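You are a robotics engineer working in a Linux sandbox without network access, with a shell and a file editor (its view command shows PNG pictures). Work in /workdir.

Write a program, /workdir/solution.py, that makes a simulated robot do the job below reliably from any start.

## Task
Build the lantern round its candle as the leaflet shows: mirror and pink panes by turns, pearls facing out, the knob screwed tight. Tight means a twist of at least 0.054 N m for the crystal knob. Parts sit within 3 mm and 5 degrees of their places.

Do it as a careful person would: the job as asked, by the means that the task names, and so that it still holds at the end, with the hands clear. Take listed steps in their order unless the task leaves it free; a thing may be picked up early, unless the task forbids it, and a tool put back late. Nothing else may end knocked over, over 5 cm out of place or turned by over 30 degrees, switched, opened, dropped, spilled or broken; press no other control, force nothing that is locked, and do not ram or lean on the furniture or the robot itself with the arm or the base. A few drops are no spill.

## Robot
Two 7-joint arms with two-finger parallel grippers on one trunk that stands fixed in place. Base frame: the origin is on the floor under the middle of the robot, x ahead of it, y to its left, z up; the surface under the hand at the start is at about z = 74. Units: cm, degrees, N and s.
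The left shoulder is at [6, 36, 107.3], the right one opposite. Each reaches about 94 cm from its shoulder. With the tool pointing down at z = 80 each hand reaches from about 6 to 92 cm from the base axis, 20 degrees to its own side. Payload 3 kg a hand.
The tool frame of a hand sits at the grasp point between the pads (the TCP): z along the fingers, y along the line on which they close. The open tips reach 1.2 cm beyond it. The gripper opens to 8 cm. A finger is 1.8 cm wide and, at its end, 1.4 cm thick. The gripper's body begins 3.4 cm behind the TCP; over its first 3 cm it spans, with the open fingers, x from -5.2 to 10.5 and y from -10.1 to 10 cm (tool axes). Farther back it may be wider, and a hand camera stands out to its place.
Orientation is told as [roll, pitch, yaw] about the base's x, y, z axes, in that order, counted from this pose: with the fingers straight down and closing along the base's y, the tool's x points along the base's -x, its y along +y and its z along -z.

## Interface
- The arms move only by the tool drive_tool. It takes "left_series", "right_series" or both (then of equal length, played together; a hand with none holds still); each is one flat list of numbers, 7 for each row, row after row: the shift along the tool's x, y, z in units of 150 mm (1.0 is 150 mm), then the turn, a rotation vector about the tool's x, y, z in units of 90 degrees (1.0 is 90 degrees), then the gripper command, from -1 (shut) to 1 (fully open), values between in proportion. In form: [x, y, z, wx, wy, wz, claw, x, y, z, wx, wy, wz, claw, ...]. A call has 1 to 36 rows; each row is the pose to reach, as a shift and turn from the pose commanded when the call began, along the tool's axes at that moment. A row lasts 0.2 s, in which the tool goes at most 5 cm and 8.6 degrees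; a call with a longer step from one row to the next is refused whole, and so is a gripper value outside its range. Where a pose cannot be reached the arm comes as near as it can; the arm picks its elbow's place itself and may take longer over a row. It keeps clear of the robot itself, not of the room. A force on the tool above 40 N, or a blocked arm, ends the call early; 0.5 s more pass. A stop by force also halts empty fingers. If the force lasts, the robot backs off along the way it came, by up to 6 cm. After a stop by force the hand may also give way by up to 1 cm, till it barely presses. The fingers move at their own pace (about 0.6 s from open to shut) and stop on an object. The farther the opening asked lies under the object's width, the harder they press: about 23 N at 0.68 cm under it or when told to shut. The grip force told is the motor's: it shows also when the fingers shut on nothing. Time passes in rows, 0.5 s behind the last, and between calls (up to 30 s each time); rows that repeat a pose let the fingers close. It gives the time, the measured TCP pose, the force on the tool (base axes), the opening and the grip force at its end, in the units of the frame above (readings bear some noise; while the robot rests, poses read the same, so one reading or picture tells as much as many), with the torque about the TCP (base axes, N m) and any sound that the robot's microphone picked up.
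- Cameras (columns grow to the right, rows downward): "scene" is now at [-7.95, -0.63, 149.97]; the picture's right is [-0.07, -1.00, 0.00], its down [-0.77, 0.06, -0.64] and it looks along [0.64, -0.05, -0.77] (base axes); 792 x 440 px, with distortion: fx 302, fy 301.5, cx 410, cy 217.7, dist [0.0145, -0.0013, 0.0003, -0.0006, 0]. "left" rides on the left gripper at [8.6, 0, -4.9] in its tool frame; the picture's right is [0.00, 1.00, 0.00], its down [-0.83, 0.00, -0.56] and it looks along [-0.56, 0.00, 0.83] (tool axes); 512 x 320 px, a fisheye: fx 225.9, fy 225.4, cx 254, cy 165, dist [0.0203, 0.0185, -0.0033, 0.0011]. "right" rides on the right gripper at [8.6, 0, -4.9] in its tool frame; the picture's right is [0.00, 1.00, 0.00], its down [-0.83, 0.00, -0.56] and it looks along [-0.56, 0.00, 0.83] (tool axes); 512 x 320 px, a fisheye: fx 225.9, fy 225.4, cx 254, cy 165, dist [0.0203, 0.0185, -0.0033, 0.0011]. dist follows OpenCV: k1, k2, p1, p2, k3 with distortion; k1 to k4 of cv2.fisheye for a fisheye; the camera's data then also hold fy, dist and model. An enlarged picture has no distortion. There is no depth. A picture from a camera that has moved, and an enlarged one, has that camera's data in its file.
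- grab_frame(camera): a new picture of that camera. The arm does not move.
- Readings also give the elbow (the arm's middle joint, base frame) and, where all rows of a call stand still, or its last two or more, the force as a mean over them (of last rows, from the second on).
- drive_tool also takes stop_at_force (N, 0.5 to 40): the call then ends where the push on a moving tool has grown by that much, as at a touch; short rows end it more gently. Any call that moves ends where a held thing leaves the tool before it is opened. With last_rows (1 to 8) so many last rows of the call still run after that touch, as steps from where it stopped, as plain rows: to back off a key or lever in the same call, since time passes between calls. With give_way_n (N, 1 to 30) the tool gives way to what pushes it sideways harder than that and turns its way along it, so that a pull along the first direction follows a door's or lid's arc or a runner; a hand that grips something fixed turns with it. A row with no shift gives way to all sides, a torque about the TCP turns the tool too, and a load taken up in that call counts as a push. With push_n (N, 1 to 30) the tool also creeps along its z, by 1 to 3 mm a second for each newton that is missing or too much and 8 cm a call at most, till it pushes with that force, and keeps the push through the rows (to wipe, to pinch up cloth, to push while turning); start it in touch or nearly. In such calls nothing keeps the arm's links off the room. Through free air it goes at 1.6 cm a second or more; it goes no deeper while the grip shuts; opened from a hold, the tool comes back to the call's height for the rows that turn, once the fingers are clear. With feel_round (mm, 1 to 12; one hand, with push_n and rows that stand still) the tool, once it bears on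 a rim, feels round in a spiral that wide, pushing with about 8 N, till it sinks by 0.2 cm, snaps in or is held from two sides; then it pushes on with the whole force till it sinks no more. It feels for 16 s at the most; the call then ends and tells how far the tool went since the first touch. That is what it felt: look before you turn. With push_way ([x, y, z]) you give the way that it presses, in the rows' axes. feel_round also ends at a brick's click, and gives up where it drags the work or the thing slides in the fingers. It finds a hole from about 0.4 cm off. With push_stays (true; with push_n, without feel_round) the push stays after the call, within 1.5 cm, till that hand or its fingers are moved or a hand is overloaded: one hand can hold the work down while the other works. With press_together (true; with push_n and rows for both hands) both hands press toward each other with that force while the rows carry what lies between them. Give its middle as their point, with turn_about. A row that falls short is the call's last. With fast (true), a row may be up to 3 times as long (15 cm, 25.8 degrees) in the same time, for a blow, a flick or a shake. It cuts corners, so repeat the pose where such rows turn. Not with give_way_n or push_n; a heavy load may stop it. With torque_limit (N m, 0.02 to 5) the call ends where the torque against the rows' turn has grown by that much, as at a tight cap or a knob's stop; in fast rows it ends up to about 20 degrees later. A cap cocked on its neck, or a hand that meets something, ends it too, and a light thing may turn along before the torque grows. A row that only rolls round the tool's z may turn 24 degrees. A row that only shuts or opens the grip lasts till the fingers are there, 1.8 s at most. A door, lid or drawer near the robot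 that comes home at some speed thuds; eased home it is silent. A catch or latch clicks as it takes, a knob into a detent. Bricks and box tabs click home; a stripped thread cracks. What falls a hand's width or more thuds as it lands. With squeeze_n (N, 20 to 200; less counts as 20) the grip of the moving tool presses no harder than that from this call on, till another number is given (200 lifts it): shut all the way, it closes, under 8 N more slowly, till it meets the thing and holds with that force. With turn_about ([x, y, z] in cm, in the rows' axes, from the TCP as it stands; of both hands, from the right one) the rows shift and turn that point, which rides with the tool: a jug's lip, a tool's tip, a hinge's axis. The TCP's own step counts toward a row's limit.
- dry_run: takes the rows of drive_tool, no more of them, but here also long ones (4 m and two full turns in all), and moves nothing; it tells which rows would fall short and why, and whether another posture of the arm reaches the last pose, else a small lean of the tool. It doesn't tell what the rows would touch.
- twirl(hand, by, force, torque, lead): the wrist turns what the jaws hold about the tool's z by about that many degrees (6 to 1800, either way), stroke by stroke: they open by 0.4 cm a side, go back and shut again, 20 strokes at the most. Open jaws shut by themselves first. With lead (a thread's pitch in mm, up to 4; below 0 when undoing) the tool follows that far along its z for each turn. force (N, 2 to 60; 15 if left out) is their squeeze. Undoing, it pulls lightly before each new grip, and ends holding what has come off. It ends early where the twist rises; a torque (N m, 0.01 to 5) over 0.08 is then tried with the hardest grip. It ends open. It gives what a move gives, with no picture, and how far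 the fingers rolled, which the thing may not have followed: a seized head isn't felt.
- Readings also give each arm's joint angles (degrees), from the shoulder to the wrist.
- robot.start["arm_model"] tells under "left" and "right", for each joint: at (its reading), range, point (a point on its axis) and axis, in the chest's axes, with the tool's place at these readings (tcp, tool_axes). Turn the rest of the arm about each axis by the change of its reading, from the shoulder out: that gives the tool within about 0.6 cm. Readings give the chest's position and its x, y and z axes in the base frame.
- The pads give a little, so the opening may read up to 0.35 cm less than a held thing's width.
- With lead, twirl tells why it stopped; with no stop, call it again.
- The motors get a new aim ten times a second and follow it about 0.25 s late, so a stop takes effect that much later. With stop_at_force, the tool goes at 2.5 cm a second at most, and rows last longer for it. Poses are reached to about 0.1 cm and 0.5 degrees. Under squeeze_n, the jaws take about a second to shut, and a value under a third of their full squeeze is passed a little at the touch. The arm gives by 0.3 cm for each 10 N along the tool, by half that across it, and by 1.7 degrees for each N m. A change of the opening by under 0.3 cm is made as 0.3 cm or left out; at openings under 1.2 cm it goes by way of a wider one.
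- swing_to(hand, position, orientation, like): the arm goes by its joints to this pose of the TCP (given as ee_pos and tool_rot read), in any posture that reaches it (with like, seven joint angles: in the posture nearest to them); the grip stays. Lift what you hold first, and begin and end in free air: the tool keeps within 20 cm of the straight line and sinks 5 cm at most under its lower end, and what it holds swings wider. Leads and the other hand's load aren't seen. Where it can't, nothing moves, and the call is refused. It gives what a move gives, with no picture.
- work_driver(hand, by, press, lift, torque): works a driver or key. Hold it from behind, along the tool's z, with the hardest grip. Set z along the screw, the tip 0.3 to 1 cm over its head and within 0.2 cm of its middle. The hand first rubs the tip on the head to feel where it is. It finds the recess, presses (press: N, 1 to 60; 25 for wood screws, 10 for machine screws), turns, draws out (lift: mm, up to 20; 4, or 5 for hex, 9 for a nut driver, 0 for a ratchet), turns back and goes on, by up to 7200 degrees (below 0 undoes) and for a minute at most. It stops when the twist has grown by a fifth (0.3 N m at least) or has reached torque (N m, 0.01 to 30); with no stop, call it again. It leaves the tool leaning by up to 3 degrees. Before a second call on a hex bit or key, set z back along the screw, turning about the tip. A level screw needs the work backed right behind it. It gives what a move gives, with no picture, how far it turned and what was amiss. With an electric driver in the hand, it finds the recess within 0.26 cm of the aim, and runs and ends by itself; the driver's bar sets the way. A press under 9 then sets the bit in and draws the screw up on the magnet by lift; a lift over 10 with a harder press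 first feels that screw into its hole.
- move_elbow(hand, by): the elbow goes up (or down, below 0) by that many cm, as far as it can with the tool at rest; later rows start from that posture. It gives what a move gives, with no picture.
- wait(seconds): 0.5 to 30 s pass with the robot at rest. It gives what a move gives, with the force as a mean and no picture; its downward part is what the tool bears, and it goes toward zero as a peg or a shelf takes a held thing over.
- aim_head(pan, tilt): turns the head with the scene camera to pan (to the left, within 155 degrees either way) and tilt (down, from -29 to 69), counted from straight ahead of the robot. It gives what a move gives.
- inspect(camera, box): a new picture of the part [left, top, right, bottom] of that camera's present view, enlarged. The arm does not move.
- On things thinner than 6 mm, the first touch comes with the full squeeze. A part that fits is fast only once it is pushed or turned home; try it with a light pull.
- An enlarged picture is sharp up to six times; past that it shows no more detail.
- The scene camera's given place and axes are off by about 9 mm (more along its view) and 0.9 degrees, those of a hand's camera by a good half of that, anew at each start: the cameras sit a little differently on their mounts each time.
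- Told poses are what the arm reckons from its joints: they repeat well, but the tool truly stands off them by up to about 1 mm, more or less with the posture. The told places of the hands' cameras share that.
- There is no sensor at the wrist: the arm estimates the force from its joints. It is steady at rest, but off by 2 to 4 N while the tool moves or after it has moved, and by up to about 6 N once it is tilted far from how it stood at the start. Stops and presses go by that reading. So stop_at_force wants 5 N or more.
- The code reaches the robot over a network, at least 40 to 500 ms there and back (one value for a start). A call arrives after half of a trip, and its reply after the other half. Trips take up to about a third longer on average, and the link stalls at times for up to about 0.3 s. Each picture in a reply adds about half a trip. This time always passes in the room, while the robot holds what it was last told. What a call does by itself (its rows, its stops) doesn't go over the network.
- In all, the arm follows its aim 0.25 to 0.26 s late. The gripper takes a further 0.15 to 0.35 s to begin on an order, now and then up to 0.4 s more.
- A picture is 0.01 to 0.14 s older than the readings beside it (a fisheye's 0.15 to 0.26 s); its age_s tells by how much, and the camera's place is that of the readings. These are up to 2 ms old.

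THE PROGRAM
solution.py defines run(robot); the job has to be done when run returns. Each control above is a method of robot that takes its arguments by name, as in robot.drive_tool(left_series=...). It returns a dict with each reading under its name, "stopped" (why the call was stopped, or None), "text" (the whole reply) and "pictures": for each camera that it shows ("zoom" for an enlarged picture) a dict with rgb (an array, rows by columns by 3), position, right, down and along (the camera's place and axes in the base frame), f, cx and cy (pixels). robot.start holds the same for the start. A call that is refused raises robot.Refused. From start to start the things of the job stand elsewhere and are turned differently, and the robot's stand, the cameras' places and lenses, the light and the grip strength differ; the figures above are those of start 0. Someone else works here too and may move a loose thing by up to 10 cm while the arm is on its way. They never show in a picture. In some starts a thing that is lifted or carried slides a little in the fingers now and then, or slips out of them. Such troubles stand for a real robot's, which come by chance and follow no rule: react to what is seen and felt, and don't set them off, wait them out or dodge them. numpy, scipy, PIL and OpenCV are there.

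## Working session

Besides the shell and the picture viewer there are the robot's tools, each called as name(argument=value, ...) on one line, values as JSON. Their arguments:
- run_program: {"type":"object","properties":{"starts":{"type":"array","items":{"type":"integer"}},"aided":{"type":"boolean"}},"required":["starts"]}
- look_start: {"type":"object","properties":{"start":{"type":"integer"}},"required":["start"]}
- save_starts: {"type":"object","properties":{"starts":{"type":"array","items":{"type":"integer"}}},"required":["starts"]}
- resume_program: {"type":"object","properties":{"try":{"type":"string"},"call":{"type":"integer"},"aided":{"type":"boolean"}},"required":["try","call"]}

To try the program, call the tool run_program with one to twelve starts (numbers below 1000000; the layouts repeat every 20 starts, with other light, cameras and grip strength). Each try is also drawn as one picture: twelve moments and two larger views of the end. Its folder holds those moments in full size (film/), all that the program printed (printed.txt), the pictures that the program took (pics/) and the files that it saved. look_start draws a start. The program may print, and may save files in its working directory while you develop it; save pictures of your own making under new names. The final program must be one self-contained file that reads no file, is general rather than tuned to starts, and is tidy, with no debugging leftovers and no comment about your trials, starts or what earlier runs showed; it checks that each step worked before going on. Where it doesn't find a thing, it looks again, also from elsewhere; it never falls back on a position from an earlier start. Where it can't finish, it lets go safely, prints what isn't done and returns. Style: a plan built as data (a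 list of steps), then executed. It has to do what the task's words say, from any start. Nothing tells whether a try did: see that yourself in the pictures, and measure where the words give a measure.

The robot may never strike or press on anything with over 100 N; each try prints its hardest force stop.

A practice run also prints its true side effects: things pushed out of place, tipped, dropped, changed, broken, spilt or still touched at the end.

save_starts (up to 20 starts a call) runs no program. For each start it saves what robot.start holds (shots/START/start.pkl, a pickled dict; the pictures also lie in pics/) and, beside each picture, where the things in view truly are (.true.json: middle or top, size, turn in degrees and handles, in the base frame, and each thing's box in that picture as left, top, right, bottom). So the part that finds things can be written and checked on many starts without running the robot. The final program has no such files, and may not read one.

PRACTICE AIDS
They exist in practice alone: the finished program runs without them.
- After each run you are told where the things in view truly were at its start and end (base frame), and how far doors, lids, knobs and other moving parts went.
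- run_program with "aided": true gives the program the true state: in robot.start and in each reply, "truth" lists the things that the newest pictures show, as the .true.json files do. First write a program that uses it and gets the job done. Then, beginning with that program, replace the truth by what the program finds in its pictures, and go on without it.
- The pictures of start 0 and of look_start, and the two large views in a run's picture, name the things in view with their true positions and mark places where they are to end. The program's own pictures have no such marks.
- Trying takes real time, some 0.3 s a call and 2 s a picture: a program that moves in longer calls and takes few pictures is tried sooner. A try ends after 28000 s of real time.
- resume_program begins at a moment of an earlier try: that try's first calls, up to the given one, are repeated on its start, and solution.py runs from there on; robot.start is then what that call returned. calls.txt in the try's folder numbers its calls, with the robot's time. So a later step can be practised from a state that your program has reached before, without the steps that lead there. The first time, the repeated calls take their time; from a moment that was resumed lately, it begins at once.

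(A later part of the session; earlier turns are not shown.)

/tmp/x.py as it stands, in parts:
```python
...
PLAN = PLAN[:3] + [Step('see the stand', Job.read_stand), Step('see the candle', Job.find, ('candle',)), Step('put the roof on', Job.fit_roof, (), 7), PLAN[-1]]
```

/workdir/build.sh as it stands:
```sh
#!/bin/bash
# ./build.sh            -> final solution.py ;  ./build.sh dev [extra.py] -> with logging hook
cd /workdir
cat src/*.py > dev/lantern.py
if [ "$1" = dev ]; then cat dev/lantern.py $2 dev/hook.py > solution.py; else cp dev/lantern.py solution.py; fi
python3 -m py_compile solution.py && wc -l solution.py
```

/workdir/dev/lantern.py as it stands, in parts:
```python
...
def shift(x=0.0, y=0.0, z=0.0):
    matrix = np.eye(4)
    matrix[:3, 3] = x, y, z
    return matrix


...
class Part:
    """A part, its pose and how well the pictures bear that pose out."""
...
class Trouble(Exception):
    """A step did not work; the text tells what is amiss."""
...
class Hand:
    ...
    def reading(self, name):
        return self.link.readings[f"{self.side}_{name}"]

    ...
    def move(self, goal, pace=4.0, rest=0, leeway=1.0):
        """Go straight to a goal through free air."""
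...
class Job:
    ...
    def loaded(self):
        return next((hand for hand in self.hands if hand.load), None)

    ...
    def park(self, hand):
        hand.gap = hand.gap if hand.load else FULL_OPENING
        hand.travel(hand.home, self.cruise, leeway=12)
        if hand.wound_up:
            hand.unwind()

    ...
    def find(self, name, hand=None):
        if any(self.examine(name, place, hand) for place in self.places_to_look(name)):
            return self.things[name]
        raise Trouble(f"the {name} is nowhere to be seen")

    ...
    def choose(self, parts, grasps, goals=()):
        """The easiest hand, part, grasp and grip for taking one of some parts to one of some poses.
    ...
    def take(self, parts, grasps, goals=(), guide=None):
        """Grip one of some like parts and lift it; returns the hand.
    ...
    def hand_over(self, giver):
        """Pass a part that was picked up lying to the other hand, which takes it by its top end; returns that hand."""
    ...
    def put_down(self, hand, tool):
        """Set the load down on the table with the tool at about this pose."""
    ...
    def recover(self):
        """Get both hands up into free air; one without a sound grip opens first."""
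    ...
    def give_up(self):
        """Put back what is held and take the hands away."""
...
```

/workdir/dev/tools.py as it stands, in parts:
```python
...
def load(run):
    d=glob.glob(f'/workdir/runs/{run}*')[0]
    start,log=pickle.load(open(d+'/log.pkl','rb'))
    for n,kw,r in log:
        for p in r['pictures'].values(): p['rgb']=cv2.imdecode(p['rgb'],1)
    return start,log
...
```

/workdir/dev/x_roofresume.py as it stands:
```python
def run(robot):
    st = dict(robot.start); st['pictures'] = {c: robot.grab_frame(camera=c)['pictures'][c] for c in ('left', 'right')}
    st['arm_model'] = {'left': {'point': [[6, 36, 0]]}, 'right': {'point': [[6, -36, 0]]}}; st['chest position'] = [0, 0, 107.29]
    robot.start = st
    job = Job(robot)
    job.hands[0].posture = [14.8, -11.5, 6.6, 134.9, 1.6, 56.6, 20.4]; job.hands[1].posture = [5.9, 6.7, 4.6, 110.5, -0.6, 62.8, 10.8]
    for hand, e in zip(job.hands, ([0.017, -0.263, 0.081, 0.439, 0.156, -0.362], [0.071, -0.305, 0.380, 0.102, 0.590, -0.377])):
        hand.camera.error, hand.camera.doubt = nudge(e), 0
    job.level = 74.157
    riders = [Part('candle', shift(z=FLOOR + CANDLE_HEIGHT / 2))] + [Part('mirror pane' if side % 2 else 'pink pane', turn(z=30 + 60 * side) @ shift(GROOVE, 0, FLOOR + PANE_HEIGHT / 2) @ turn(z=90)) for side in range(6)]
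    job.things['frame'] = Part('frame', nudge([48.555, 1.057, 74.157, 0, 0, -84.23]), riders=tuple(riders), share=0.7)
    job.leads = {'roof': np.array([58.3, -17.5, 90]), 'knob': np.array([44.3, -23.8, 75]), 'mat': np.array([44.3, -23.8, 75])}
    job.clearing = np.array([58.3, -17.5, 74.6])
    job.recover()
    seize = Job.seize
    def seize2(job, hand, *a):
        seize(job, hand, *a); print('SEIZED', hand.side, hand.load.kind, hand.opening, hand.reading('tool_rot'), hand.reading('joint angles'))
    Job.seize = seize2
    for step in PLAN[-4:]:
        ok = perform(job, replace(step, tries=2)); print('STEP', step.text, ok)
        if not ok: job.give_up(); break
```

```bash
cd /workdir; for d in runs/037_start*; do echo "== $d"; grep -E "^DROP|^SEIZED|^  put the roof|^  [a-z]|Not done|Done: put|stopped:|Trace|Error" $d/out.txt | grep -v "let fall" | sed -E "s/\(\[[0-9., -]+\], [0-9.-]+, 0\),? ?//g" | cut -c1-190; done
```

```text
== runs/037_start160
SEIZED right roof 2.77 [-0.3, -0.1, 45.5] [0.4, 22.1, 9.1, 132.9, -8.4, 25.2, -29.1]
DROP tilted right [([62.1, -31.2, 77.9], -30.0, 129), ]
SEIZED right fallen roof 0.31 [24.5, -14.6, 166.9] [-25.7, 43.9, 36.5, 100.1, -44.1, 74.4, -138.1]
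SEIZED left roof 2.77 [-83.3, 29.8, 3.2] [1.2, -2.1, 13.1, 135.6, 95.9, 76.1, -13.5]
DROP plain left []
SEIZED right roof 2.77 [-0.1, -0.4, 69.7] [-34.8, 29.1, 43.1, 133.4, -40.1, 30.5, -29.4]
DROP tilted right [([58.4, -32.1, 78.1], -45.0, 138), ]
SEIZED right fallen roof 0.31 [18.0, -7.4, -161.9] [-128.7, -38.0, 134.1, 123.1, 13.3, 34.3, -199.6]
SEIZED left roof 2.77 [-85.4, 30.1, 2.4] [24.0, -1.1, -9.4, 135.6, 97.4, 76.7, -14.7]
Done: put the roof on
== runs/037_start161
SEIZED right roof 2.76 [0.2, 0.1, 83.8] [-1.8, 29.4, 16.7, 121.3, -15.6, 31.5, -57.6]
DROP tilted right [([62.5, -22.0, 77.9], 116.0, 129), ]
SEIZED right fallen roof 0.28 [23.2, -16.2, -133.9] [-20.1, 47.7, 44.5, 102.8, -69.4, 66.7, -169.5]
SEIZED left roof 2.76 [-85.5, 30.0, 2.6] [-2.2, -1.7, 16.9, 136.2, 98.2, 76.9, -14.9]
  put the roof on: the left hand did not get to [ 62. -22. 102.]: it is out of reach
  the roof is not held as it should be
SEIZED right roof 2.76 [-0.2, -0.1, 14.5] [-25.7, 36.4, 38.8, 119.5, -38.5, 37.0, 25.0]
DROP tilted right [([64.7, -25.6, 78.1], -22.0, 138), ]
SEIZED right fallen roof 0.28 [19.1, -8.1, -138.1] [-136.6, -41.6, 145.9, 109.4, 2.2, 33.2, -208.3]
SEIZED left roof 2.76 [-86.0, 29.7, 1.8] [39.1, -0.9, -24.5, 135.4, 97.5, 77.0, -15.3]
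Done: put the roof on
== runs/037_start162
SEIZED right roof 2.77 [0.0, 0.2, 62.3] [0.3, 20.8, -0.2, 135.1, -0.3, 24.1, -61.9]
DROP tilted right [([61.4, -35.3, 77.9], -43.0, 129), ]
  put the roof on: the fallen roof is no longer where it was
SEIZED right fallen roof 0.3 [-20.8, -6.3, 40.1] [-18.0, 34.3, 14.3, 116.1, -60.4, 20.2, 9.2]
SEIZED left roof 2.77 [-83.9, 29.3, 2.7] [6.5, -20.6, 12.4, 154.8, 101.8, 76.5, -15.1]
  put the roof on: the left hand did not get to [ 57. -34.  98.]: it is out of reach
  put the roof on: the left hand did not get to [ 42.  50. 108.]: it is out of reach
  the left hand did not get to [ 42.  50. 108.]: it is out of reach
  put the roof on: the left hand did not get to [ 42.  50. 108.]: it is out of reach
  the left hand did not get to [ 42.  50. 108.]: it is out of reach
  put the roof on: the left hand did not get to [ 42.  50. 108.]: it is out of reach
  the left hand did not get to [ 42.  50. 108.]: it is out of reach
  put the roof on: the left hand did not get to [ 42.  50. 108.]: it is out of reach
  the left hand did not get to [ 42.  50. 108.]: it is out of reach
  the left hand did not get to [ 42.  50. 108.]: it is out of reach
Not done: put the roof on; take the hands away
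== runs/037_start163
SEIZED right roof 2.77 [0.1, 0.3, 31.2] [-3.6, 35.7, 20.1, 111.1, -19.5, 36.8, -2.4]
DROP tilted right [([65.0, -18.5, 78.1], -27.0, 138)]
SEIZED right fallen roof 0.29 [18.6, -7.1, -143.3] [-29.1, 58.8, 58.1, 98.3, -75.7, 70.9, -159.5]
SEIZED left roof 2.77 [-84.6, 30.0, 2.6] [-5.4, -1.6, 20.1, 135.9, 97.3, 76.7, -14.4]
DROP plain left []
SEIZED right roof 2.77 [0.0, 0.0, 18.0] [-11.8, 39.0, 29.4, 109.4, -29.2, 39.2, 17.3]
DROP tilted right [([64.4, -21.4, 78.1], -159.0, 138)]
SEIZED right fallen roof 0.29 [19.5, -7.4, -147.3] [-125.7, -47.0, 137.4, 106.3, 14.3, 39.7, -204.0]
SEIZED left roof 2.77 [-85.0, 29.8, 2.5] [28.1, -1.7, -13.6, 135.9, 96.9, 76.2, -14.6]
Done: put the roof on
== runs/037_start165
SEIZED right roof 2.76 [8.8, 0.8, 123.6] [-6.4, 41.5, 20.8, 99.1, -23.0, 51.6, -97.1]
DROP tilted right [([70.2, -21.3, 77.7], 16.0, 132), ]
SEIZED right fallen roof 0.27 [21.2, -13.7, -149.2] [-136.5, -56.3, 143.2, 83.8, 7.7, 55.3, -199.7]
SEIZED left roof 2.76 [-85.1, 29.8, 2.2] [-2.9, -1.2, 17.4, 135.6, 97.3, 77.1, -14.9]
  put the roof on: the left hand did not get to [ 66. -25.  98.]: it is out of reach
  put the roof on: the left hand did not get to [ 68. -24.  98.]: it is out of reach
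DROP tilted left [([72.4, -21.4, 77.1], 13.0, 138), ]
SEIZED right fallen roof 0.3 [23.9, -10.4, 132.8] [8.8, 55.0, 2.3, 68.6, -6.3, 82.1, -122.1]
SEIZED left roof 2.76 [-88.8, 30.3, 0.9] [3.7, -0.4, 9.5, 136.4, 99.0, 80.0, -16.3]
Done: put the roof on
== runs/037_start166
SEIZED right roof 2.77 [0.2, -0.4, 140.7] [1.1, 40.9, 20.8, 101.9, -20.2, 41.3, -108.0]
DROP tilted right [([63.4, -15.7, 78.1], -115.0, 138)]
SEIZED right fallen roof 0.29 [-19.0, -7.1, -51.0] [-11.9, 39.5, 38.3, 108.9, -39.6, 63.6, 101.1]
SEIZED left roof 2.77 [-85.2, 30.1, 2.3] [-3.7, -21.0, 21.9, 154.8, 104.3, 80.6, -14.5]
DROP plain left []
SEIZED right roof 2.77 [0.0, 0.0, 21.7] [-2.7, 39.7, 25.0, 106.0, -25.0, 39.8, 15.0]
   [211] stopped: stopped in row 5 (right hand): the arm was blocked (forearm on something outside); the commanded pose is now the measured one
   [213] stopped: stopped in row 2 (right hand): the arm was blocked (forearm on something outside); the commanded pose is now the measured one
  put the roof on: the right hand did not get to [ 65. -21. 102.]: stopped in row 2 (right hand): the arm was blocked (forearm on something outside); the commanded pose is now the measured o
  the roof is not held as it should be
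   [214] stopped: stopped in row 2 (right hand): the arm was blocked; the commanded pose is now the measured one
  the right hand did not get to [ 65. -21.  98.]: stopped in row 2 (right hand): the arm was blocked; the commanded pose is now the measured one
   [215] stopped: stopped in row 2 (right hand): the arm was blocked; the commanded pose is now the measured one
  put the roof on: the right hand did not get to [ 65. -21.  97.]: stopped in row 2 (right hand): the arm was blocked; the commanded pose is now the measured one
   [216] stopped: stopped in row 2 (right hand): the arm was blocked (forearm on something outside); the commanded pose is now the measured one
  the right hand did not get to [ 65. -20.  98.]: stopped in row 2 (right hand): the arm was blocked (forearm on something outside); the commanded pose is now the measured one
   [217] stopped: stopped in row 3 (right hand): the arm was blocked; the commanded pose is now the measured one
  put the roof on: the right hand did not get to [ 65. -19.  97.]: stopped in row 3 (right hand): the arm was blocked; the commanded pose is now the measured one
   [218] stopped: stopped in row 2 (right hand): the arm was blocked (forearm on something outside); the commanded pose is now the measured one
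  the right hand did not get to [ 65. -19.  98.]: stopped in row 2 (right hand): the arm was blocked (forearm on something outside); the commanded pose is now the measured one
   [220] stopped: stopped in row 2 (right hand): the arm was blocked; the commanded pose is now the measured one
  put the roof on: the right hand did not get to [ 58. -21. 104.]: stopped in row 2 (right hand): the arm was blocked; the commanded pose is now the measured one
   [222] stopped: stopped in row 2 (right hand): the arm was blocked; the commanded pose is now the measured one
  the right hand did not get to [ 42. -50. 108.]: stopped in row 2 (right hand): the arm was blocked; the commanded pose is now the measured one
   [223] stopped: stopped in row 2 (right hand): the arm was blocked (forearm on something outside); the commanded pose is now the measured one
  put the roof on: the right hand did not get to [ 42. -50. 108.]: stopped in row 2 (right hand): the arm was blocked (forearm on something outside); the commanded pose is now the measured o
   [224] stopped: stopped in row 2 (right hand): the arm was blocked (forearm on something outside); the commanded pose is now the measured one
  the right hand did not get to [ 42. -50. 108.]: stopped in row 2 (right hand): the arm was blocked (forearm on something outside); the commanded pose is now the measured one
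   [226] stopped: stopped in row 2 (right hand): the arm was blocked (forearm on something outside); the commanded pose is now the measured one
  the right hand did not get to [ 42. -50. 108.]: stopped in row 2 (right hand): the arm was blocked (forearm on something outside); the commanded pose is now the measured one
Not done: put the roof on; take the hands away
== runs/037_start167
SEIZED right roof 2.77 [7.4, 3.7, 105.5] [6.5, 24.0, 15.5, 128.8, -15.5, 36.7, -70.9]
DROP tilted right [([51.6, -16.7, 78.1], 19.0, 132), ]
SEIZED right fallen roof 0.29 [-27.9, -9.3, -43.5] [-79.3, -61.0, 108.7, 126.0, 43.4, 68.2, 43.9]
SEIZED left roof 2.77 [-84.9, 29.6, 2.1] [12.3, -19.5, 6.7, 154.6, 101.4, 75.6, -15.8]
DROP plain left [([54.8, -15.0, 78.5], 126.0, 7), ]
SEIZED right roof 2.77 [2.6, 6.0, 65.8] [-21.0, 35.7, 43.9, 123.1, -40.2, 43.7, -14.3]
DROP tilted right [([50.9, -15.5, 77.9], -176.0, 129), ]
SEIZED right fallen roof 0.29 [22.8, -16.3, -113.4] [-73.2, -83.3, 105.3, 123.8, 70.9, 53.9, 103.5]
SEIZED left roof 2.77 [-85.7, 29.6, 2.0] [24.8, -1.2, -10.3, 135.8, 97.4, 77.0, -15.3]
Done: put the roof on
== runs/037_start168
SEIZED right roof 2.76 [-0.2, 0.1, 22.7] [-8.4, 30.3, 6.0, 118.1, -6.2, 31.9, -20.7]
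DROP tilted right [([68.1, -41.9, 77.3], -26.0, 141), ]
SEIZED right fallen roof 0.29 [12.3, -8.4, 161.2] [-5.1, 40.7, -3.1, 97.9, -10.6, 52.6, -162.5]
SEIZED left roof 2.76 [-86.2, 30.1, 2.2] [-5.9, -1.3, 20.3, 136.1, 98.4, 77.6, -15.2]
  put the roof on: the left hand did not get to [ 66. -40.  98.]: it is out of reach
  put the roof on: the left hand did not get to [ 65. -38.  98.]: it is out of reach
DROP tilted left [([67.8, -35.6, 78.1], 40.0, 138), ]
SEIZED right fallen roof 0.29 [20.6, -7.2, 104.6] [-16.5, 37.9, 15.4, 100.5, -9.8, 64.9, -102.4]
SEIZED left roof 2.76 [-84.8, 29.8, 2.8] [-21.2, -2.6, 35.1, 136.3, 97.7, 77.8, -14.4]
Done: put the roof on
```

```bash
cd /workdir && cat dev/calls.py | head -20; python3 dev/calls.py 037_start162 left 150-200 2>&1 | cut -c1-220 | grep -v "wait\|inspect" | tail -42
```

```text
import pickle,sys,glob
st,log=pickle.load(open(glob.glob('/workdir/runs/'+sys.argv[1]+'*')[0]+'/log.pkl','rb'))
name=sys.argv[2]
for r in sys.argv[3:]:
  a,b=map(int,r.split('-'))
  for i in range(a,b+1):
    n,kw,q=log[i-1]
    s=[k for k in kw if 'series' in k]
    if s:
        s=s[0].split('_')[0]; P=q[s+'_ee_pos']; o=sorted([o for o in q.get('truth',[]) if name in o['name']],key=lambda o:sum((a-b)**2 for a,b in zip(o['centre'],P)))[:1]
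        print(i,s[0],len(kw[s+'_series'])//7,q['time_s'],P,q[s+'_tool_rot'],'o',q[s+'_opening'],'f',q[s+'_finger_force'],q[s+'_contact_force'],[(x['centre'],x['tilt']) for x in o],(q['stopped'] or '')[:40])
151 r 3 244.3 [64.32, -36.54, 86.19] [23.7, -15.9, -160.1] o 3.5 f 0.0 [-1.1, 0.6, 0.6] [] 
152 r 3 245.5 [64.69, -34.93, 89.21] [23.7, -15.9, -160.1] o 3.5 f 0.1 [-1.8, 0.1, 0.0] [] 
153 r 5 247.1 [64.64, -34.96, 98.01] [23.7, -15.9, -160.0] o 3.5 f 0.1 [-1.1, 0.4, -0.1] [] 
154 r 23 252.3 [57.62, -33.94, 102.82] [6.0, -4.2, 44.9] o 7.99 f 0.0 [0.2, 1.0, -0.5] [] 
155 r 9 254.7 [55.17, -33.62, 104.39] [0.3, -0.2, -9.8] o 7.99 f 0.1 [-0.1, 0.5, -0.3] [] 
158 r 13 259.3 [60.78, -41.27, 104.47] [0.0, 0.0, 80.5] o 7.99 f 0.1 [-0.9, 0.3, 0.6] [] 
161 r 13 264.5 [59.71, -32.67, 105.04] [0.0, -0.2, -9.0] o 7.99 f 0.0 [0.5, -0.4, -0.8] [] 
164 r 13 269.0 [65.42, -40.25, 105.03] [0.2, 0.1, 81.1] o 7.99 f 0.0 [-1.2, 0.5, 0.5] [] 
168 r 14 276.9 [62.02, -38.69, 105.03] [0.0, 0.2, -14.9] o 7.99 f 0.0 [0.3, 0.4, -0.1] [] 
171 r 13 281.5 [66.89, -46.83, 105.0] [0.1, 0.0, 75.0] o 7.99 f 0.1 [-0.2, 0.2, -0.7] [] 
174 r 12 289.3 [60.5, -32.58, 104.15] [0.0, -0.1, -8.8] o 7.99 f 0.1 [-0.4, 0.4, 0.5] [] 
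177 r 13 293.8 [66.29, -40.19, 104.14] [0.1, 0.0, 81.4] o 7.99 f 0.0 [0.2, 0.1, -0.4] [] 
180 r 8 299.5 [68.94, -37.97, 98.16] [-19.3, -7.3, 41.5] o 7.99 f 0.0 [-0.5, 0.6, 0.9] [] 
181 r 5 301.1 [67.99, -36.95, 85.46] [-18.9, -7.4, 41.3] o 2.18 f 0.1 [-0.2, 0.0, -1.1] [] 
184 r 1 303.5 [68.12, -37.1, 84.69] [-20.9, -6.3, 40.2] o 2.18 f 0.0 [0.1, 0.6, -0.5] [] 
185 r 12 306.5 [68.84, -38.1, 81.42] [-21.3, -6.3, 40.3] o 2.18 f 0.0 [-0.3, 0.7, 0.4] [] 
186 r 3 308.1 [68.83, -38.11, 81.45] [-20.8, -6.3, 40.1] o 0.3 f 32.8 [0.4, 0.4, 2.2] [] 
187 r 2 309.2 [68.77, -38.16, 84.39] [-21.3, -6.2, 40.3] o 0.3 f 33.5 [0.4, 0.6, -1.3] [] 
188 l 1 310.0 [42.03, 49.97, 108.02] [0.3, 0.1, 0.0] o 7.99 f 0.1 [0.2, -0.4, 0.4] [] 
189 r 4 311.4 [68.77, -38.06, 98.03] [-21.2, -6.2, 40.3] o 0.3 f 33.0 [-0.3, 1.1, -1.2] [] 
190 r 8 313.6 [42.01, -49.93, 107.92] [-0.2, -0.1, -0.1] o 0.3 f 33.0 [0.6, 0.8, 0.2] [] 
191 r 26 319.4 [45.97, -0.0, 110.13] [-0.7, -65.1, 90.6] o 0.3 f 32.8 [0.9, -1.5, 1.2] [] 
192 l 15 323.1 [40.51, 21.38, 111.95] [-83.9, 29.3, 3.1] o 5.02 f 0.1 [-5.2, -1.6, -1.3] [] 
193 l 4 324.6 [40.55, 13.42, 111.18] [-83.9, 29.3, 2.7] o 5.02 f 0.0 [-4.3, -2.4, -0.3] [] 
196 l 4 327.8 [40.53, 9.78, 110.91] [-83.9, 29.3, 2.7] o 5.02 f 0.0 [-5.1, -1.7, -1.3] [] 
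197 l 14 331.2 [40.42, 5.76, 110.53] [-83.9, 29.4, 2.7] o 5.02 f 0.0 [-5.6, -2.1, -0.4] [] 
198 l 3 332.8 [40.41, 5.76, 110.58] [-83.9, 29.3, 2.7] o 2.77 f 32.8 [-5.9, -2.4, -0.4] [] 
199 r 3 334.4 [45.95, -0.03, 110.1] [-0.6, -65.0, 90.4] o 1.58 f 0.0 [0.3, -1.1, 1.6] [] 
200 r 3 335.6 [45.97, -3.19, 111.59] [-0.7, -65.0, 90.4] o 1.58 f 0.1 [0.9, -0.8, 1.5] [] 
```

View /workdir/runs/037_start166/film.png

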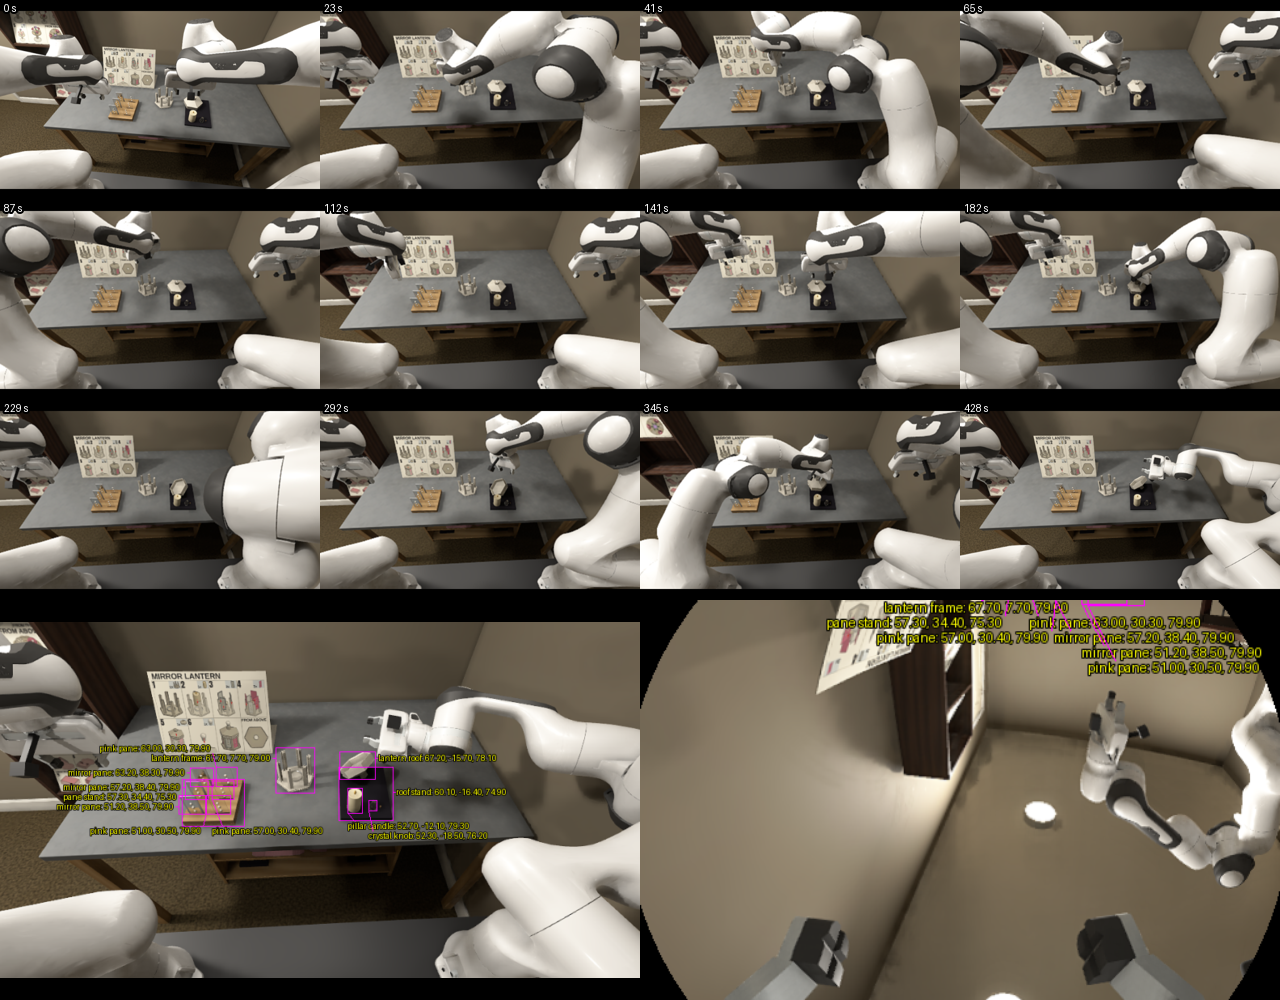

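```bash
cd /workdir && cat > /tmp/el.py <<'EOF'
import pickle,sys,glob,numpy as np
st,log=pickle.load(open(glob.glob('/workdir/runs/'+sys.argv[1]+'*')[0]+'/log.pkl','rb'))
a,b=map(int,sys.argv[2].split('-'))
for i in range(a,min(b,len(log))+1):
    n,kw,q=log[i-1]; s=[k.split('_')[0] for k in kw if 'series' in k] or ([kw['hand']] if 'hand' in kw else [])
    if s:
        s=s[0]; print(i,n[:5],s[0],q[s+'_ee_pos'],q[s+'_tool_rot'],'o',q[s+'_opening'],np.round(q[s+'_joint angles']).astype(int).tolist(),np.round(q[s+'_elbow']).astype(int).tolist(),(q['stopped'] or '')[:30])
EOF
python3 /tmp/el.py 037_start162 200-220; grep -n "\[20[3-9]\]\|\[21" runs/037_start162/out.txt | cut -c1-300 | head -8; echo; python3 /tmp/el.py 037_start166 196-213; echo;  python3 /tmp/el.py 037_start167 205-262 | grep " r "
```

```text
200 drive r [45.97, -3.19, 111.59] [-0.7, -65.0, 90.4] o 1.58 [30, -15, -3, 141, 82, 54, -118] [6, -37, 140] 
201 drive r [45.89, -12.3, 115.74] [-0.6, -65.0, 90.3] o 1.58 [23, -24, -10, 144, 70, 64, -113] [2, -40, 140] 
202 drive r [42.05, -50.0, 108.03] [0.0, 0.3, -0.1] o 7.99 [-38, -30, 16, 146, 8, 64, -28] [0, -29, 139] 
203 drive r [42.06, -49.98, 108.04] [-0.1, 0.2, 0.0] o 7.99 [-38, -30, 16, 146, 8, 64, -28] [0, -29, 139] 
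204 drive l [53.28, -25.48, 100.63] [-15.5, 8.7, -38.3] o 2.77 [44, 65, 16, 26, 3, 94, 14] [28, 12, 113] 
205 drive r [42.01, -49.99, 108.01] [-0.2, -0.3, 0.1] o 7.99 [-38, -30, 16, 146, 9, 63, -29] [0, -29, 139] 
206 drive l [53.21, -25.27, 101.76] [-15.5, 8.6, -38.3] o 2.77 [44, 64, 16, 26, 3, 95, 14] [28, 12, 114] 
207 drive l [56.05, -36.45, 103.96] [-178.2, -81.6, 107.8] o 2.77 [31, 94, 66, 38, -80, -26, 7] [29, 13, 102] 
208 drive l [56.03, -36.4, 103.26] [-178.5, -81.6, 108.3] o 2.77 [28, 99, 78, 43, -83, -23, -4] [29, 14, 101] 
209 drive l [53.39, -28.96, 102.12] [-179.2, -81.6, 109.2] o 7.95 [4, 97, 80, 92, -40, -33, -56] [36, 25, 102] 
211 drive l [53.37, -29.0, 102.12] [-179.1, -81.6, 109.0] o 7.95 [4, 97, 80, 92, -41, -33, -56] [36, 25, 102] 
212 drive l [53.24, -26.49, 102.34] [178.1, -84.5, 112.4] o 7.95 [-2, 98, 84, 102, -26, -33, -74] [37, 29, 102] 
213 drive l [53.04, -25.14, 102.43] [176.0, -85.9, 114.4] o 7.95 [-4, 98, 85, 106, -20, -33, -80] [38, 30, 102] 
214 drive l [53.04, -24.52, 102.46] [173.9, -86.8, 116.4] o 7.95 [-6, 99, 87, 108, -16, -33, -85] [38, 31, 102] 
215 drive l [52.98, -24.02, 102.47] [179.2, -87.5, 111.1] o 7.95 [-7, 98, 86, 109, -15, -33, -84] [38, 32, 103] 
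216 drive l [52.96, -23.53, 102.51] [172.6, -87.9, 117.7] o 7.95 [-8, 99, 88, 110, -11, -33, -89] [38, 32, 102] 
217 drive l [52.81, -23.01, 102.58] [163.4, -88.4, 126.4] o 7.95 [-9, 98, 87, 112, -10, -33, -89] [38, 33, 103] 
218 drive l [52.67, -22.5, 102.62] [167.3, -88.8, 122.5] o 7.95 [-10, 98, 88, 113, -8, -33, -91] [38, 33, 103] 
219 drive l [52.59, -22.2, 102.6] [167.5, -88.8, 122.2] o 7.95 [-10, 99, 88, 114, -8, -33, -92] [38, 34, 102] 
220 drive l [52.46, -21.8, 102.68] [148.2, -89.1, 141.0] o 7.95 [-11, 99, 89, 115, -6, -32, -94] [38, 34, 102] 
17:   [21] home_in 0.5s: frame 0.88/478 err -0.41 0.08 -0.52 yaw -0.1 tilt 0.3/0
70:   [204] drive_tool: left hand out of reach, approached as far as the arm can: row 18 (row 18: the arm is stretched; short by 1.4 cm and 3.0 degrees)
72:   [206] drive_tool: left hand out of reach, approached as far as the arm can: row 1 (row 1: the arm is stretched; short by 2.4 cm and 0.0 degrees)
73:   [208] drive_tool: left hand out of reach, approached as far as the arm can: row 1 (row 1: joint 2 at its end (1 is at the shoulder); short by 3.2 cm and 1.0 degrees)
74:   [209] drive_tool: heard: thud
75:   [212] drive_tool: left hand out of reach, approached as far as the arm can: row 1 (row 1: joint 2, 6 at its end (1 is at the shoulder); short by 1.2 cm and 3.0 degrees)
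77:   [213] drive_tool: left hand out of reach, approached as far as the arm can: row 1 (row 1: joint 2, 6 at its end (1 is at the shoulder); short by 2.3 cm and 5.0 degrees)
79:   [214] drive_tool: left hand out of reach, approached as far as the arm can: row 1 (row 1: joint 2, 6 at its end (1 is at the shoulder); short by 3.0 cm and 5.0 degrees)

198 drive r [65.49, -13.04, 98.07] [0.0, 0.0, 21.5] o 7.99 [-7, 24, 32, 104, -15, 56, 9] [25, -34, 133] 
199 drive r [65.54, -13.14, 85.89] [0.0, 0.0, 21.7] o 5.0 [-5, 35, 28, 107, -23, 44, 14] [30, -34, 129] 
203 drive r [65.56, -13.12, 84.92] [0.0, 0.0, 21.8] o 5.0 [-4, 36, 27, 107, -23, 43, 14] [31, -34, 129] 
204 drive r [65.52, -13.11, 81.43] [0.0, 0.0, 21.7] o 5.0 [-3, 40, 25, 106, -25, 40, 15] [32, -34, 127] 
205 drive r [65.52, -13.12, 81.43] [0.0, 0.0, 21.7] o 2.77 [-3, 40, 25, 106, -25, 40, 15] [32, -34, 127] 
206 drive r [65.5, -13.12, 84.45] [0.0, 0.0, 21.7] o 2.77 [-4, 36, 26, 107, -23, 42, 14] [31, -34, 128] 
207 drive l [42.08, 49.96, 108.01] [0.3, -0.3, -0.1] o 7.98 [-11, -30, -9, 146, -5, 62, -17] [-3, 36, 139] 
208 drive r [65.42, -13.18, 104.06] [0.0, 0.1, 21.7] o 2.77 [-9, 20, 34, 100, -12, 64, 7] [24, -34, 135] 
209 drive r [66.49, -15.38, 104.17] [-177.3, -82.2, -104.9] o 2.77 [-66, 89, 87, 123, 26, 24, -116] [26, -62, 107] 
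210 drive r [66.45, -15.44, 88.04] [179.9, -82.3, -102.2] o 2.77 [-59, 86, 69, 113, 44, 37, -142] [29, -59, 107] 
211 drive r [65.13, -20.84, 87.33] [179.7, -82.5, -102.0] o 7.98 [-65, 83, 66, 115, 42, 42, -140] [26, -62, 108] stopped in row 5 (right hand):
213 drive r [65.13, -20.75, 87.63] [179.4, -82.3, -101.6] o 7.98 [-65, 83, 66, 115, 42, 42, -140] [26, -62, 108] stopped in row 2 (right hand):

205 drive r [41.94, -49.99, 108.02] [0.2, -0.2, -0.3] o 7.99 [-75, -43, 46, 144, 32, 72, -48] [7, -18, 134] 
206 drive r [46.12, -16.69, 104.24] [0.0, 0.3, -2.6] o 7.99 [-56, -56, 69, 136, 52, 79, -12] [-1, -11, 128] 
209 drive r [52.54, -23.66, 104.27] [0.2, 0.1, 87.3] o 7.99 [-60, -29, 70, 132, 31, 63, -96] [6, -21, 136] 
212 drive r [43.09, -17.27, 104.92] [0.0, -0.1, -1.8] o 7.99 [-50, -60, 64, 140, 52, 82, -13] [-5, -12, 126] 
215 drive r [49.69, -24.17, 104.98] [0.1, 0.1, 87.8] o 7.99 [-52, -33, 62, 136, 32, 65, -98] [3, -20, 136] 
218 drive r [47.2, -18.42, 104.95] [-0.3, -0.1, -5.4] o 7.99 [-58, -56, 68, 135, 51, 79, -11] [0, -11, 128] 
221 drive r [53.28, -25.65, 104.96] [-0.1, -0.1, 84.7] o 7.99 [-62, -29, 69, 131, 30, 63, -95] [7, -21, 136] 
224 drive r [44.22, -14.35, 104.11] [-0.1, -0.2, 0.9] o 7.99 [-52, -58, 68, 137, 53, 80, -12] [-4, -12, 127] 
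227 drive r [51.14, -20.86, 104.05] [0.3, -0.1, 90.8] o 7.99 [-57, -32, 70, 133, 33, 64, -98] [5, -20, 136] 
230 drive r [43.85, -16.13, 104.08] [0.1, -0.1, -1.0] o 7.99 [-52, -59, 67, 139, 53, 80, -13] [-4, -11, 126] 
233 drive r [50.5, -22.87, 104.11] [0.2, -0.1, 88.7] o 7.99 [-56, -33, 67, 135, 34, 64, -98] [4, -20, 136] 
236 drive r [54.7, -16.07, 99.1] [19.8, -13.0, -77.9] o 7.99 [-64, -69, 85, 135, 71, 56, 58] [1, -6, 119] 
237 drive r [55.58, -14.67, 98.04] [23.9, -15.6, -113.4] o 7.99 [-69, -80, 86, 125, 60, 67, 100] [2, -4, 113] 
238 drive r [53.89, -14.07, 86.06] [23.8, -15.5, -112.9] o 2.21 [-67, -85, 100, 128, 71, 58, 102] [1, -4, 109] 
241 drive r [54.44, -14.24, 85.07] [22.8, -16.4, -113.4] o 2.21 [-69, -85, 100, 126, 71, 59, 103] [2, -4, 109] 
242 drive r [55.66, -14.54, 81.88] [22.8, -16.3, -113.4] o 2.21 [-73, -83, 105, 124, 71, 54, 104] [5, -3, 109] 
243 drive r [55.65, -14.54, 81.87] [22.8, -16.3, -113.4] o 0.29 [-73, -83, 105, 124, 71, 54, 104] [5, -3, 109] 
244 drive r [55.57, -14.56, 84.89] [22.8, -16.3, -113.4] o 0.29 [-72, -82, 102, 125, 68, 56, 103] [4, -3, 110] 
246 drive r [55.64, -14.64, 98.12] [22.8, -16.3, -113.4] o 0.29 [-69, -76, 87, 125, 56, 66, 102] [3, -4, 115] 
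247 drive r [42.02, -50.0, 107.99] [0.4, 0.0, 0.3] o 0.29 [-66, -38, 39, 145, 25, 68, -43] [5, -21, 136] 
248 drive r [45.95, 0.03, 110.03] [0.2, -64.9, 89.7] o 0.29 [-12, -14, 40, 139, 91, 60, -120] [6, -30, 140] 
256 drive r [46.01, -0.01, 109.94] [0.4, -64.8, 89.4] o 1.6 [-12, -14, 40, 139, 91, 60, -120] [6, -30, 140] 
257 drive r [46.0, -3.16, 111.41] [0.4, -64.8, 89.4] o 1.6 [-15, -19, 38, 141, 89, 66, -118] [3, -30, 139] 
258 drive r [46.03, -12.22, 115.63] [0.0, -64.8, 89.9] o 1.6 [-18, -26, 26, 142, 79, 79, -116] [0, -30, 139] 
259 drive r [42.13, -50.02, 107.94] [0.1, -0.1, 0.1] o 7.99 [-70, -40, 43, 145, 28, 69, -45] [6, -19, 135] 
262 drive r [44.87, -23.34, 105.82] [-0.1, -25.9, 75.1] o 7.99 [-31, -36, 38, 151, 54, 63, -100] [-3, -25, 137] 
```

```bash
cd /workdir && python3 - <<'EOF'
s=open('dev/x_roofresume.py').read()
s=s[:s.index("    for step in PLAN[-4:]:")]+'''    global FALLEN_ROOF_GRASP
    whole = FALLEN_ROOF_GRASP; choose = Job.choose
    for side, picks in CASES:
        FALLEN_ROOF_GRASP = replace(whole, tools=[whole.tools[k] for k in picks]); print('CASE', side, picks)
        try:
            roof = job.find('roof'); assert roof.kind == 'fallen roof'
            other = job.hands[side == 'left']; job.park(other)
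            def choose2(job, *a):
                other.load = Part('knob', np.eye(4))
                try: return choose(job, *a)
                finally: other.load = None; Job.choose = choose
            Job.choose = choose2
            giver = job.take([roof], [FALLEN_ROOF_GRASP])
            # stop short of letting go, so that the giver can lay the roof back for the next case
            release = Job.release
            def release2(hand): raise Trouble('handed over')
            Job.release = staticmethod(release2)
            try: job.hand_over(giver)
            except Trouble as t: print('RESULT', t, [np.round(h.reading('elbow')).tolist() for h in job.hands])
            Job.release = staticmethod(release)
            job.release(other); other.move(other.aim @ shift(z=-10)); job.park(other); job.park(giver)
            job.put_down(giver, giver.source); job.park(giver)
        except Trouble as t:
            print('TROUBLE', t); job.recover()
            if job.loaded(): job.give_up()
CASES = [('right', (0, 3, 12, 15)), ('right', (6, 9)), ('right', (8, 11)), ('right', (4, 13)), ('left', range(18)), ('left', (0, 3, 6, 9, 12, 15))]
'''
open('dev/x_roofgrips.py','w').write(s)
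EOF
cat dev/trace.py dev/x_roofgrips.py > /tmp/x.py; ./build.sh dev /tmp/x.py
```

```text
1874 solution.py
```

resume_program(try="033_start184", call=345, aided=true)

```text
start 184: the program ran to its end; ended at 1749 s after 517 calls; force stops 0; side effects: none; picture: runs/038_start184/film.png
truly, at the start (base frame, cm): lantern frame middle [48.7, 1.0, 79.0], turned 96.0 degrees; pillar candle middle [44.3, -23.8, 79.3], turned 17.0 degrees; mirror pane middle [52.9, 26.8, 79.9], turned -72.0 degrees; pink pane middle [55.3, 19.2, 79.9], turned -72.0 degrees; mirror pane middle [47.2, 25.0, 79.9], turned -72.0 degrees; pink pane middle [49.6, 17.4, 79.9], turned -72.0 degrees; mirror pane middle [41.5, 23.2, 79.9], turned -72.0 degrees; pink pane middle [43.9, 15.6, 79.9], turned -72.0 degrees; lantern roof middle [58.3, -17.5, 78.5], turned 35.0 degrees; crystal knob middle [41.6, -33.7, 76.2], turned -33.0 degrees; lantern leaflet middle [78.6, 30.7, 87.3], turned -88.0 degrees; pane stand middle [48.6, 21.3, 75.3], turned -72.0 degrees; roof stand middle [49.5, -27.0, 74.9], turned -90.0 degrees
truly, at the end (base frame, cm): lantern frame middle [48.7, 1.0, 79.0], turned 96.0 degrees; pillar candle middle [48.7, 1.1, 79.5], turned 52.0 degrees; mirror pane middle [53.7, 1.5, 80.5], turned 96.0 degrees; pink pane middle [51.6, -3.0, 80.5], turned 36.0 degrees; mirror pane middle [46.6, -3.5, 80.5], turned -24.0 degrees; pink pane middle [50.7, 5.6, 80.5], turned 156.0 degrees; mirror pane middle [45.8, 5.1, 80.5], turned -144.0 degrees; pink pane middle [43.7, 0.5, 80.5], turned -84.0 degrees; lantern roof middle [54.8, 44.9, 77.1], turned -132.0 degrees; crystal knob middle [41.6, -33.7, 76.2], turned -33.0 degrees; roof stand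 middle [49.5, -27.0, 74.9], turned -90.0 degrees; pane stand middle [48.6, 21.3, 75.3], turned -72.0 degrees
```

```bash
cd /workdir && grep -E "^CASE|^SEIZED|^RESULT|^TROUBLE|stopped:|Trace|Error|home_in|heard|out of reach" runs/038_start184/out.txt | cut -c1-230; python3 /tmp/el.py 038_start184 1-517 | awk '{print}' > /tmp/e.txt; wc -l /tmp/e.txt
```

```text
CASE right (0, 3, 12, 15)
   [33] home_in 0.3s: fallen roof 0.83/136 err -0.04 -0.08 0.25 yaw -179.7 tilt 137.8/138
SEIZED right fallen roof 0.29 [24.0, 35.3, -110.9] [11.9, 38.8, -1.4, 128.8, -28.8, -30.8, -199.8]
   [46] home_in 0.1s: roof 0.89/212 err -0.13 0.18 -0.07 yaw -0.4 tilt 99.9/100
SEIZED left roof 2.75 [-101.3, 29.7, -5.4] [12.8, 5.4, -0.6, 137.1, 105.8, 90.4, -23.3]
RESULT handed over [[17.0, 34.0, 138.0], [27.0, -58.0, 121.0]]
CASE right (6, 9)
   [94] home_in 0.3s: fallen roof 0.86/155 err -0.15 -0.03 0.28 yaw -179.5 tilt 138.0/138
SEIZED right fallen roof 0.29 [41.8, 1.0, -58.3] [-14.0, 45.0, 43.6, 127.8, 29.0, -28.8, 36.7]
   [106] home_in 0.1s: roof 0.89/212 err -0.17 0.17 -0.08 yaw -1.3 tilt 98.7/99
SEIZED left roof 2.75 [-99.9, 29.8, -4.6] [12.0, 4.6, 0.3, 137.2, 105.3, 89.0, -22.8]
RESULT handed over [[16.0, 34.0, 138.0], [9.0, -33.0, 140.0]]
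CASE right (8, 11)
   [153] home_in 0.3s: fallen roof 0.84/128 err -0.11 -0.10 0.27 yaw 179.8 tilt 136.2/138
SEIZED right fallen roof 0.29 [47.6, 21.5, -37.4] [-14.4, 37.3, 35.5, 117.2, 83.4, 22.7, -20.2]
   [165] home_in 0.1s: roof 0.92/210 err -0.08 0.19 -0.12 yaw 1.0 tilt 84.5/85
SEIZED left roof 2.75 [-83.8, 30.3, 3.3] [13.4, -2.7, 0.7, 136.6, 96.0, 76.1, -13.5]
RESULT handed over [[13.0, 34.0, 139.0], [8.0, -35.0, 140.0]]
CASE right (4, 13)
   [210] home_in 0.3s: fallen roof 0.87/134 err -0.03 -0.09 0.27 yaw 179.8 tilt 137.3/138
SEIZED right fallen roof 0.29 [30.6, 49.2, -102.0] [-11.2, 36.5, 27.8, 117.1, 144.8, 22.4, -20.5]
   [222] home_in 0.1s: roof 0.92/212 err -0.13 0.22 -0.15 yaw 0.4 tilt 91.5/92
SEIZED left roof 2.75 [-91.7, 30.1, -0.6] [13.0, 0.8, 0.3, 137.0, 101.1, 82.1, -18.6]
RESULT handed over [[14.0, 34.0, 139.0], [8.0, -34.0, 140.0]]
CASE left range(0, 18)
   [268] home_in 0.3s: fallen roof 0.88/137 err -0.14 -0.13 0.23 yaw 178.7 tilt 138.9/138
SEIZED left fallen roof 0.29 [-19.8, -6.3, 55.8] [46.8, 54.1, -5.6, 80.4, -10.2, 27.4, 107.2]
   [276] stopped: stopped in row 6 (left hand): the held thing left the tool; the commanded pose is now the measured one
   [276] drive_tool: heard: thud
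RESULT the left hand did not get to [ 46.   0. 110.]: stopped in row 6 (left hand): the held thing left the tool; the commanded pose is now the measured one [[-8.0, 44.0, 135.0], [-1.0, -33.0, 139.0]]
CASE left (0, 3, 6, 9, 12, 15)
   [488] home_in 0.3s: fallen roof 0.79/139 err 0.05 0.07 0.31 yaw 51.6 tilt 137.7/138
SEIZED left fallen roof 0.29 [-23.5, 36.1, -26.9] [21.1, 44.0, -30.6, 100.4, 20.3, 85.4, -39.3]
   [501] home_in 0.1s: roof 0.85/211 err 0.02 -0.11 0.11 yaw 12.8 tilt 101.6/101
SEIZED right roof 2.75 [103.2, 29.5, 6.8] [-6.7, 6.8, 18.9, 136.6, 104.9, 90.5, -24.2]
RESULT handed over [[28.0, 59.0, 114.0], [18.0, -35.0, 138.0]]
270 /tmp/e.txt
```

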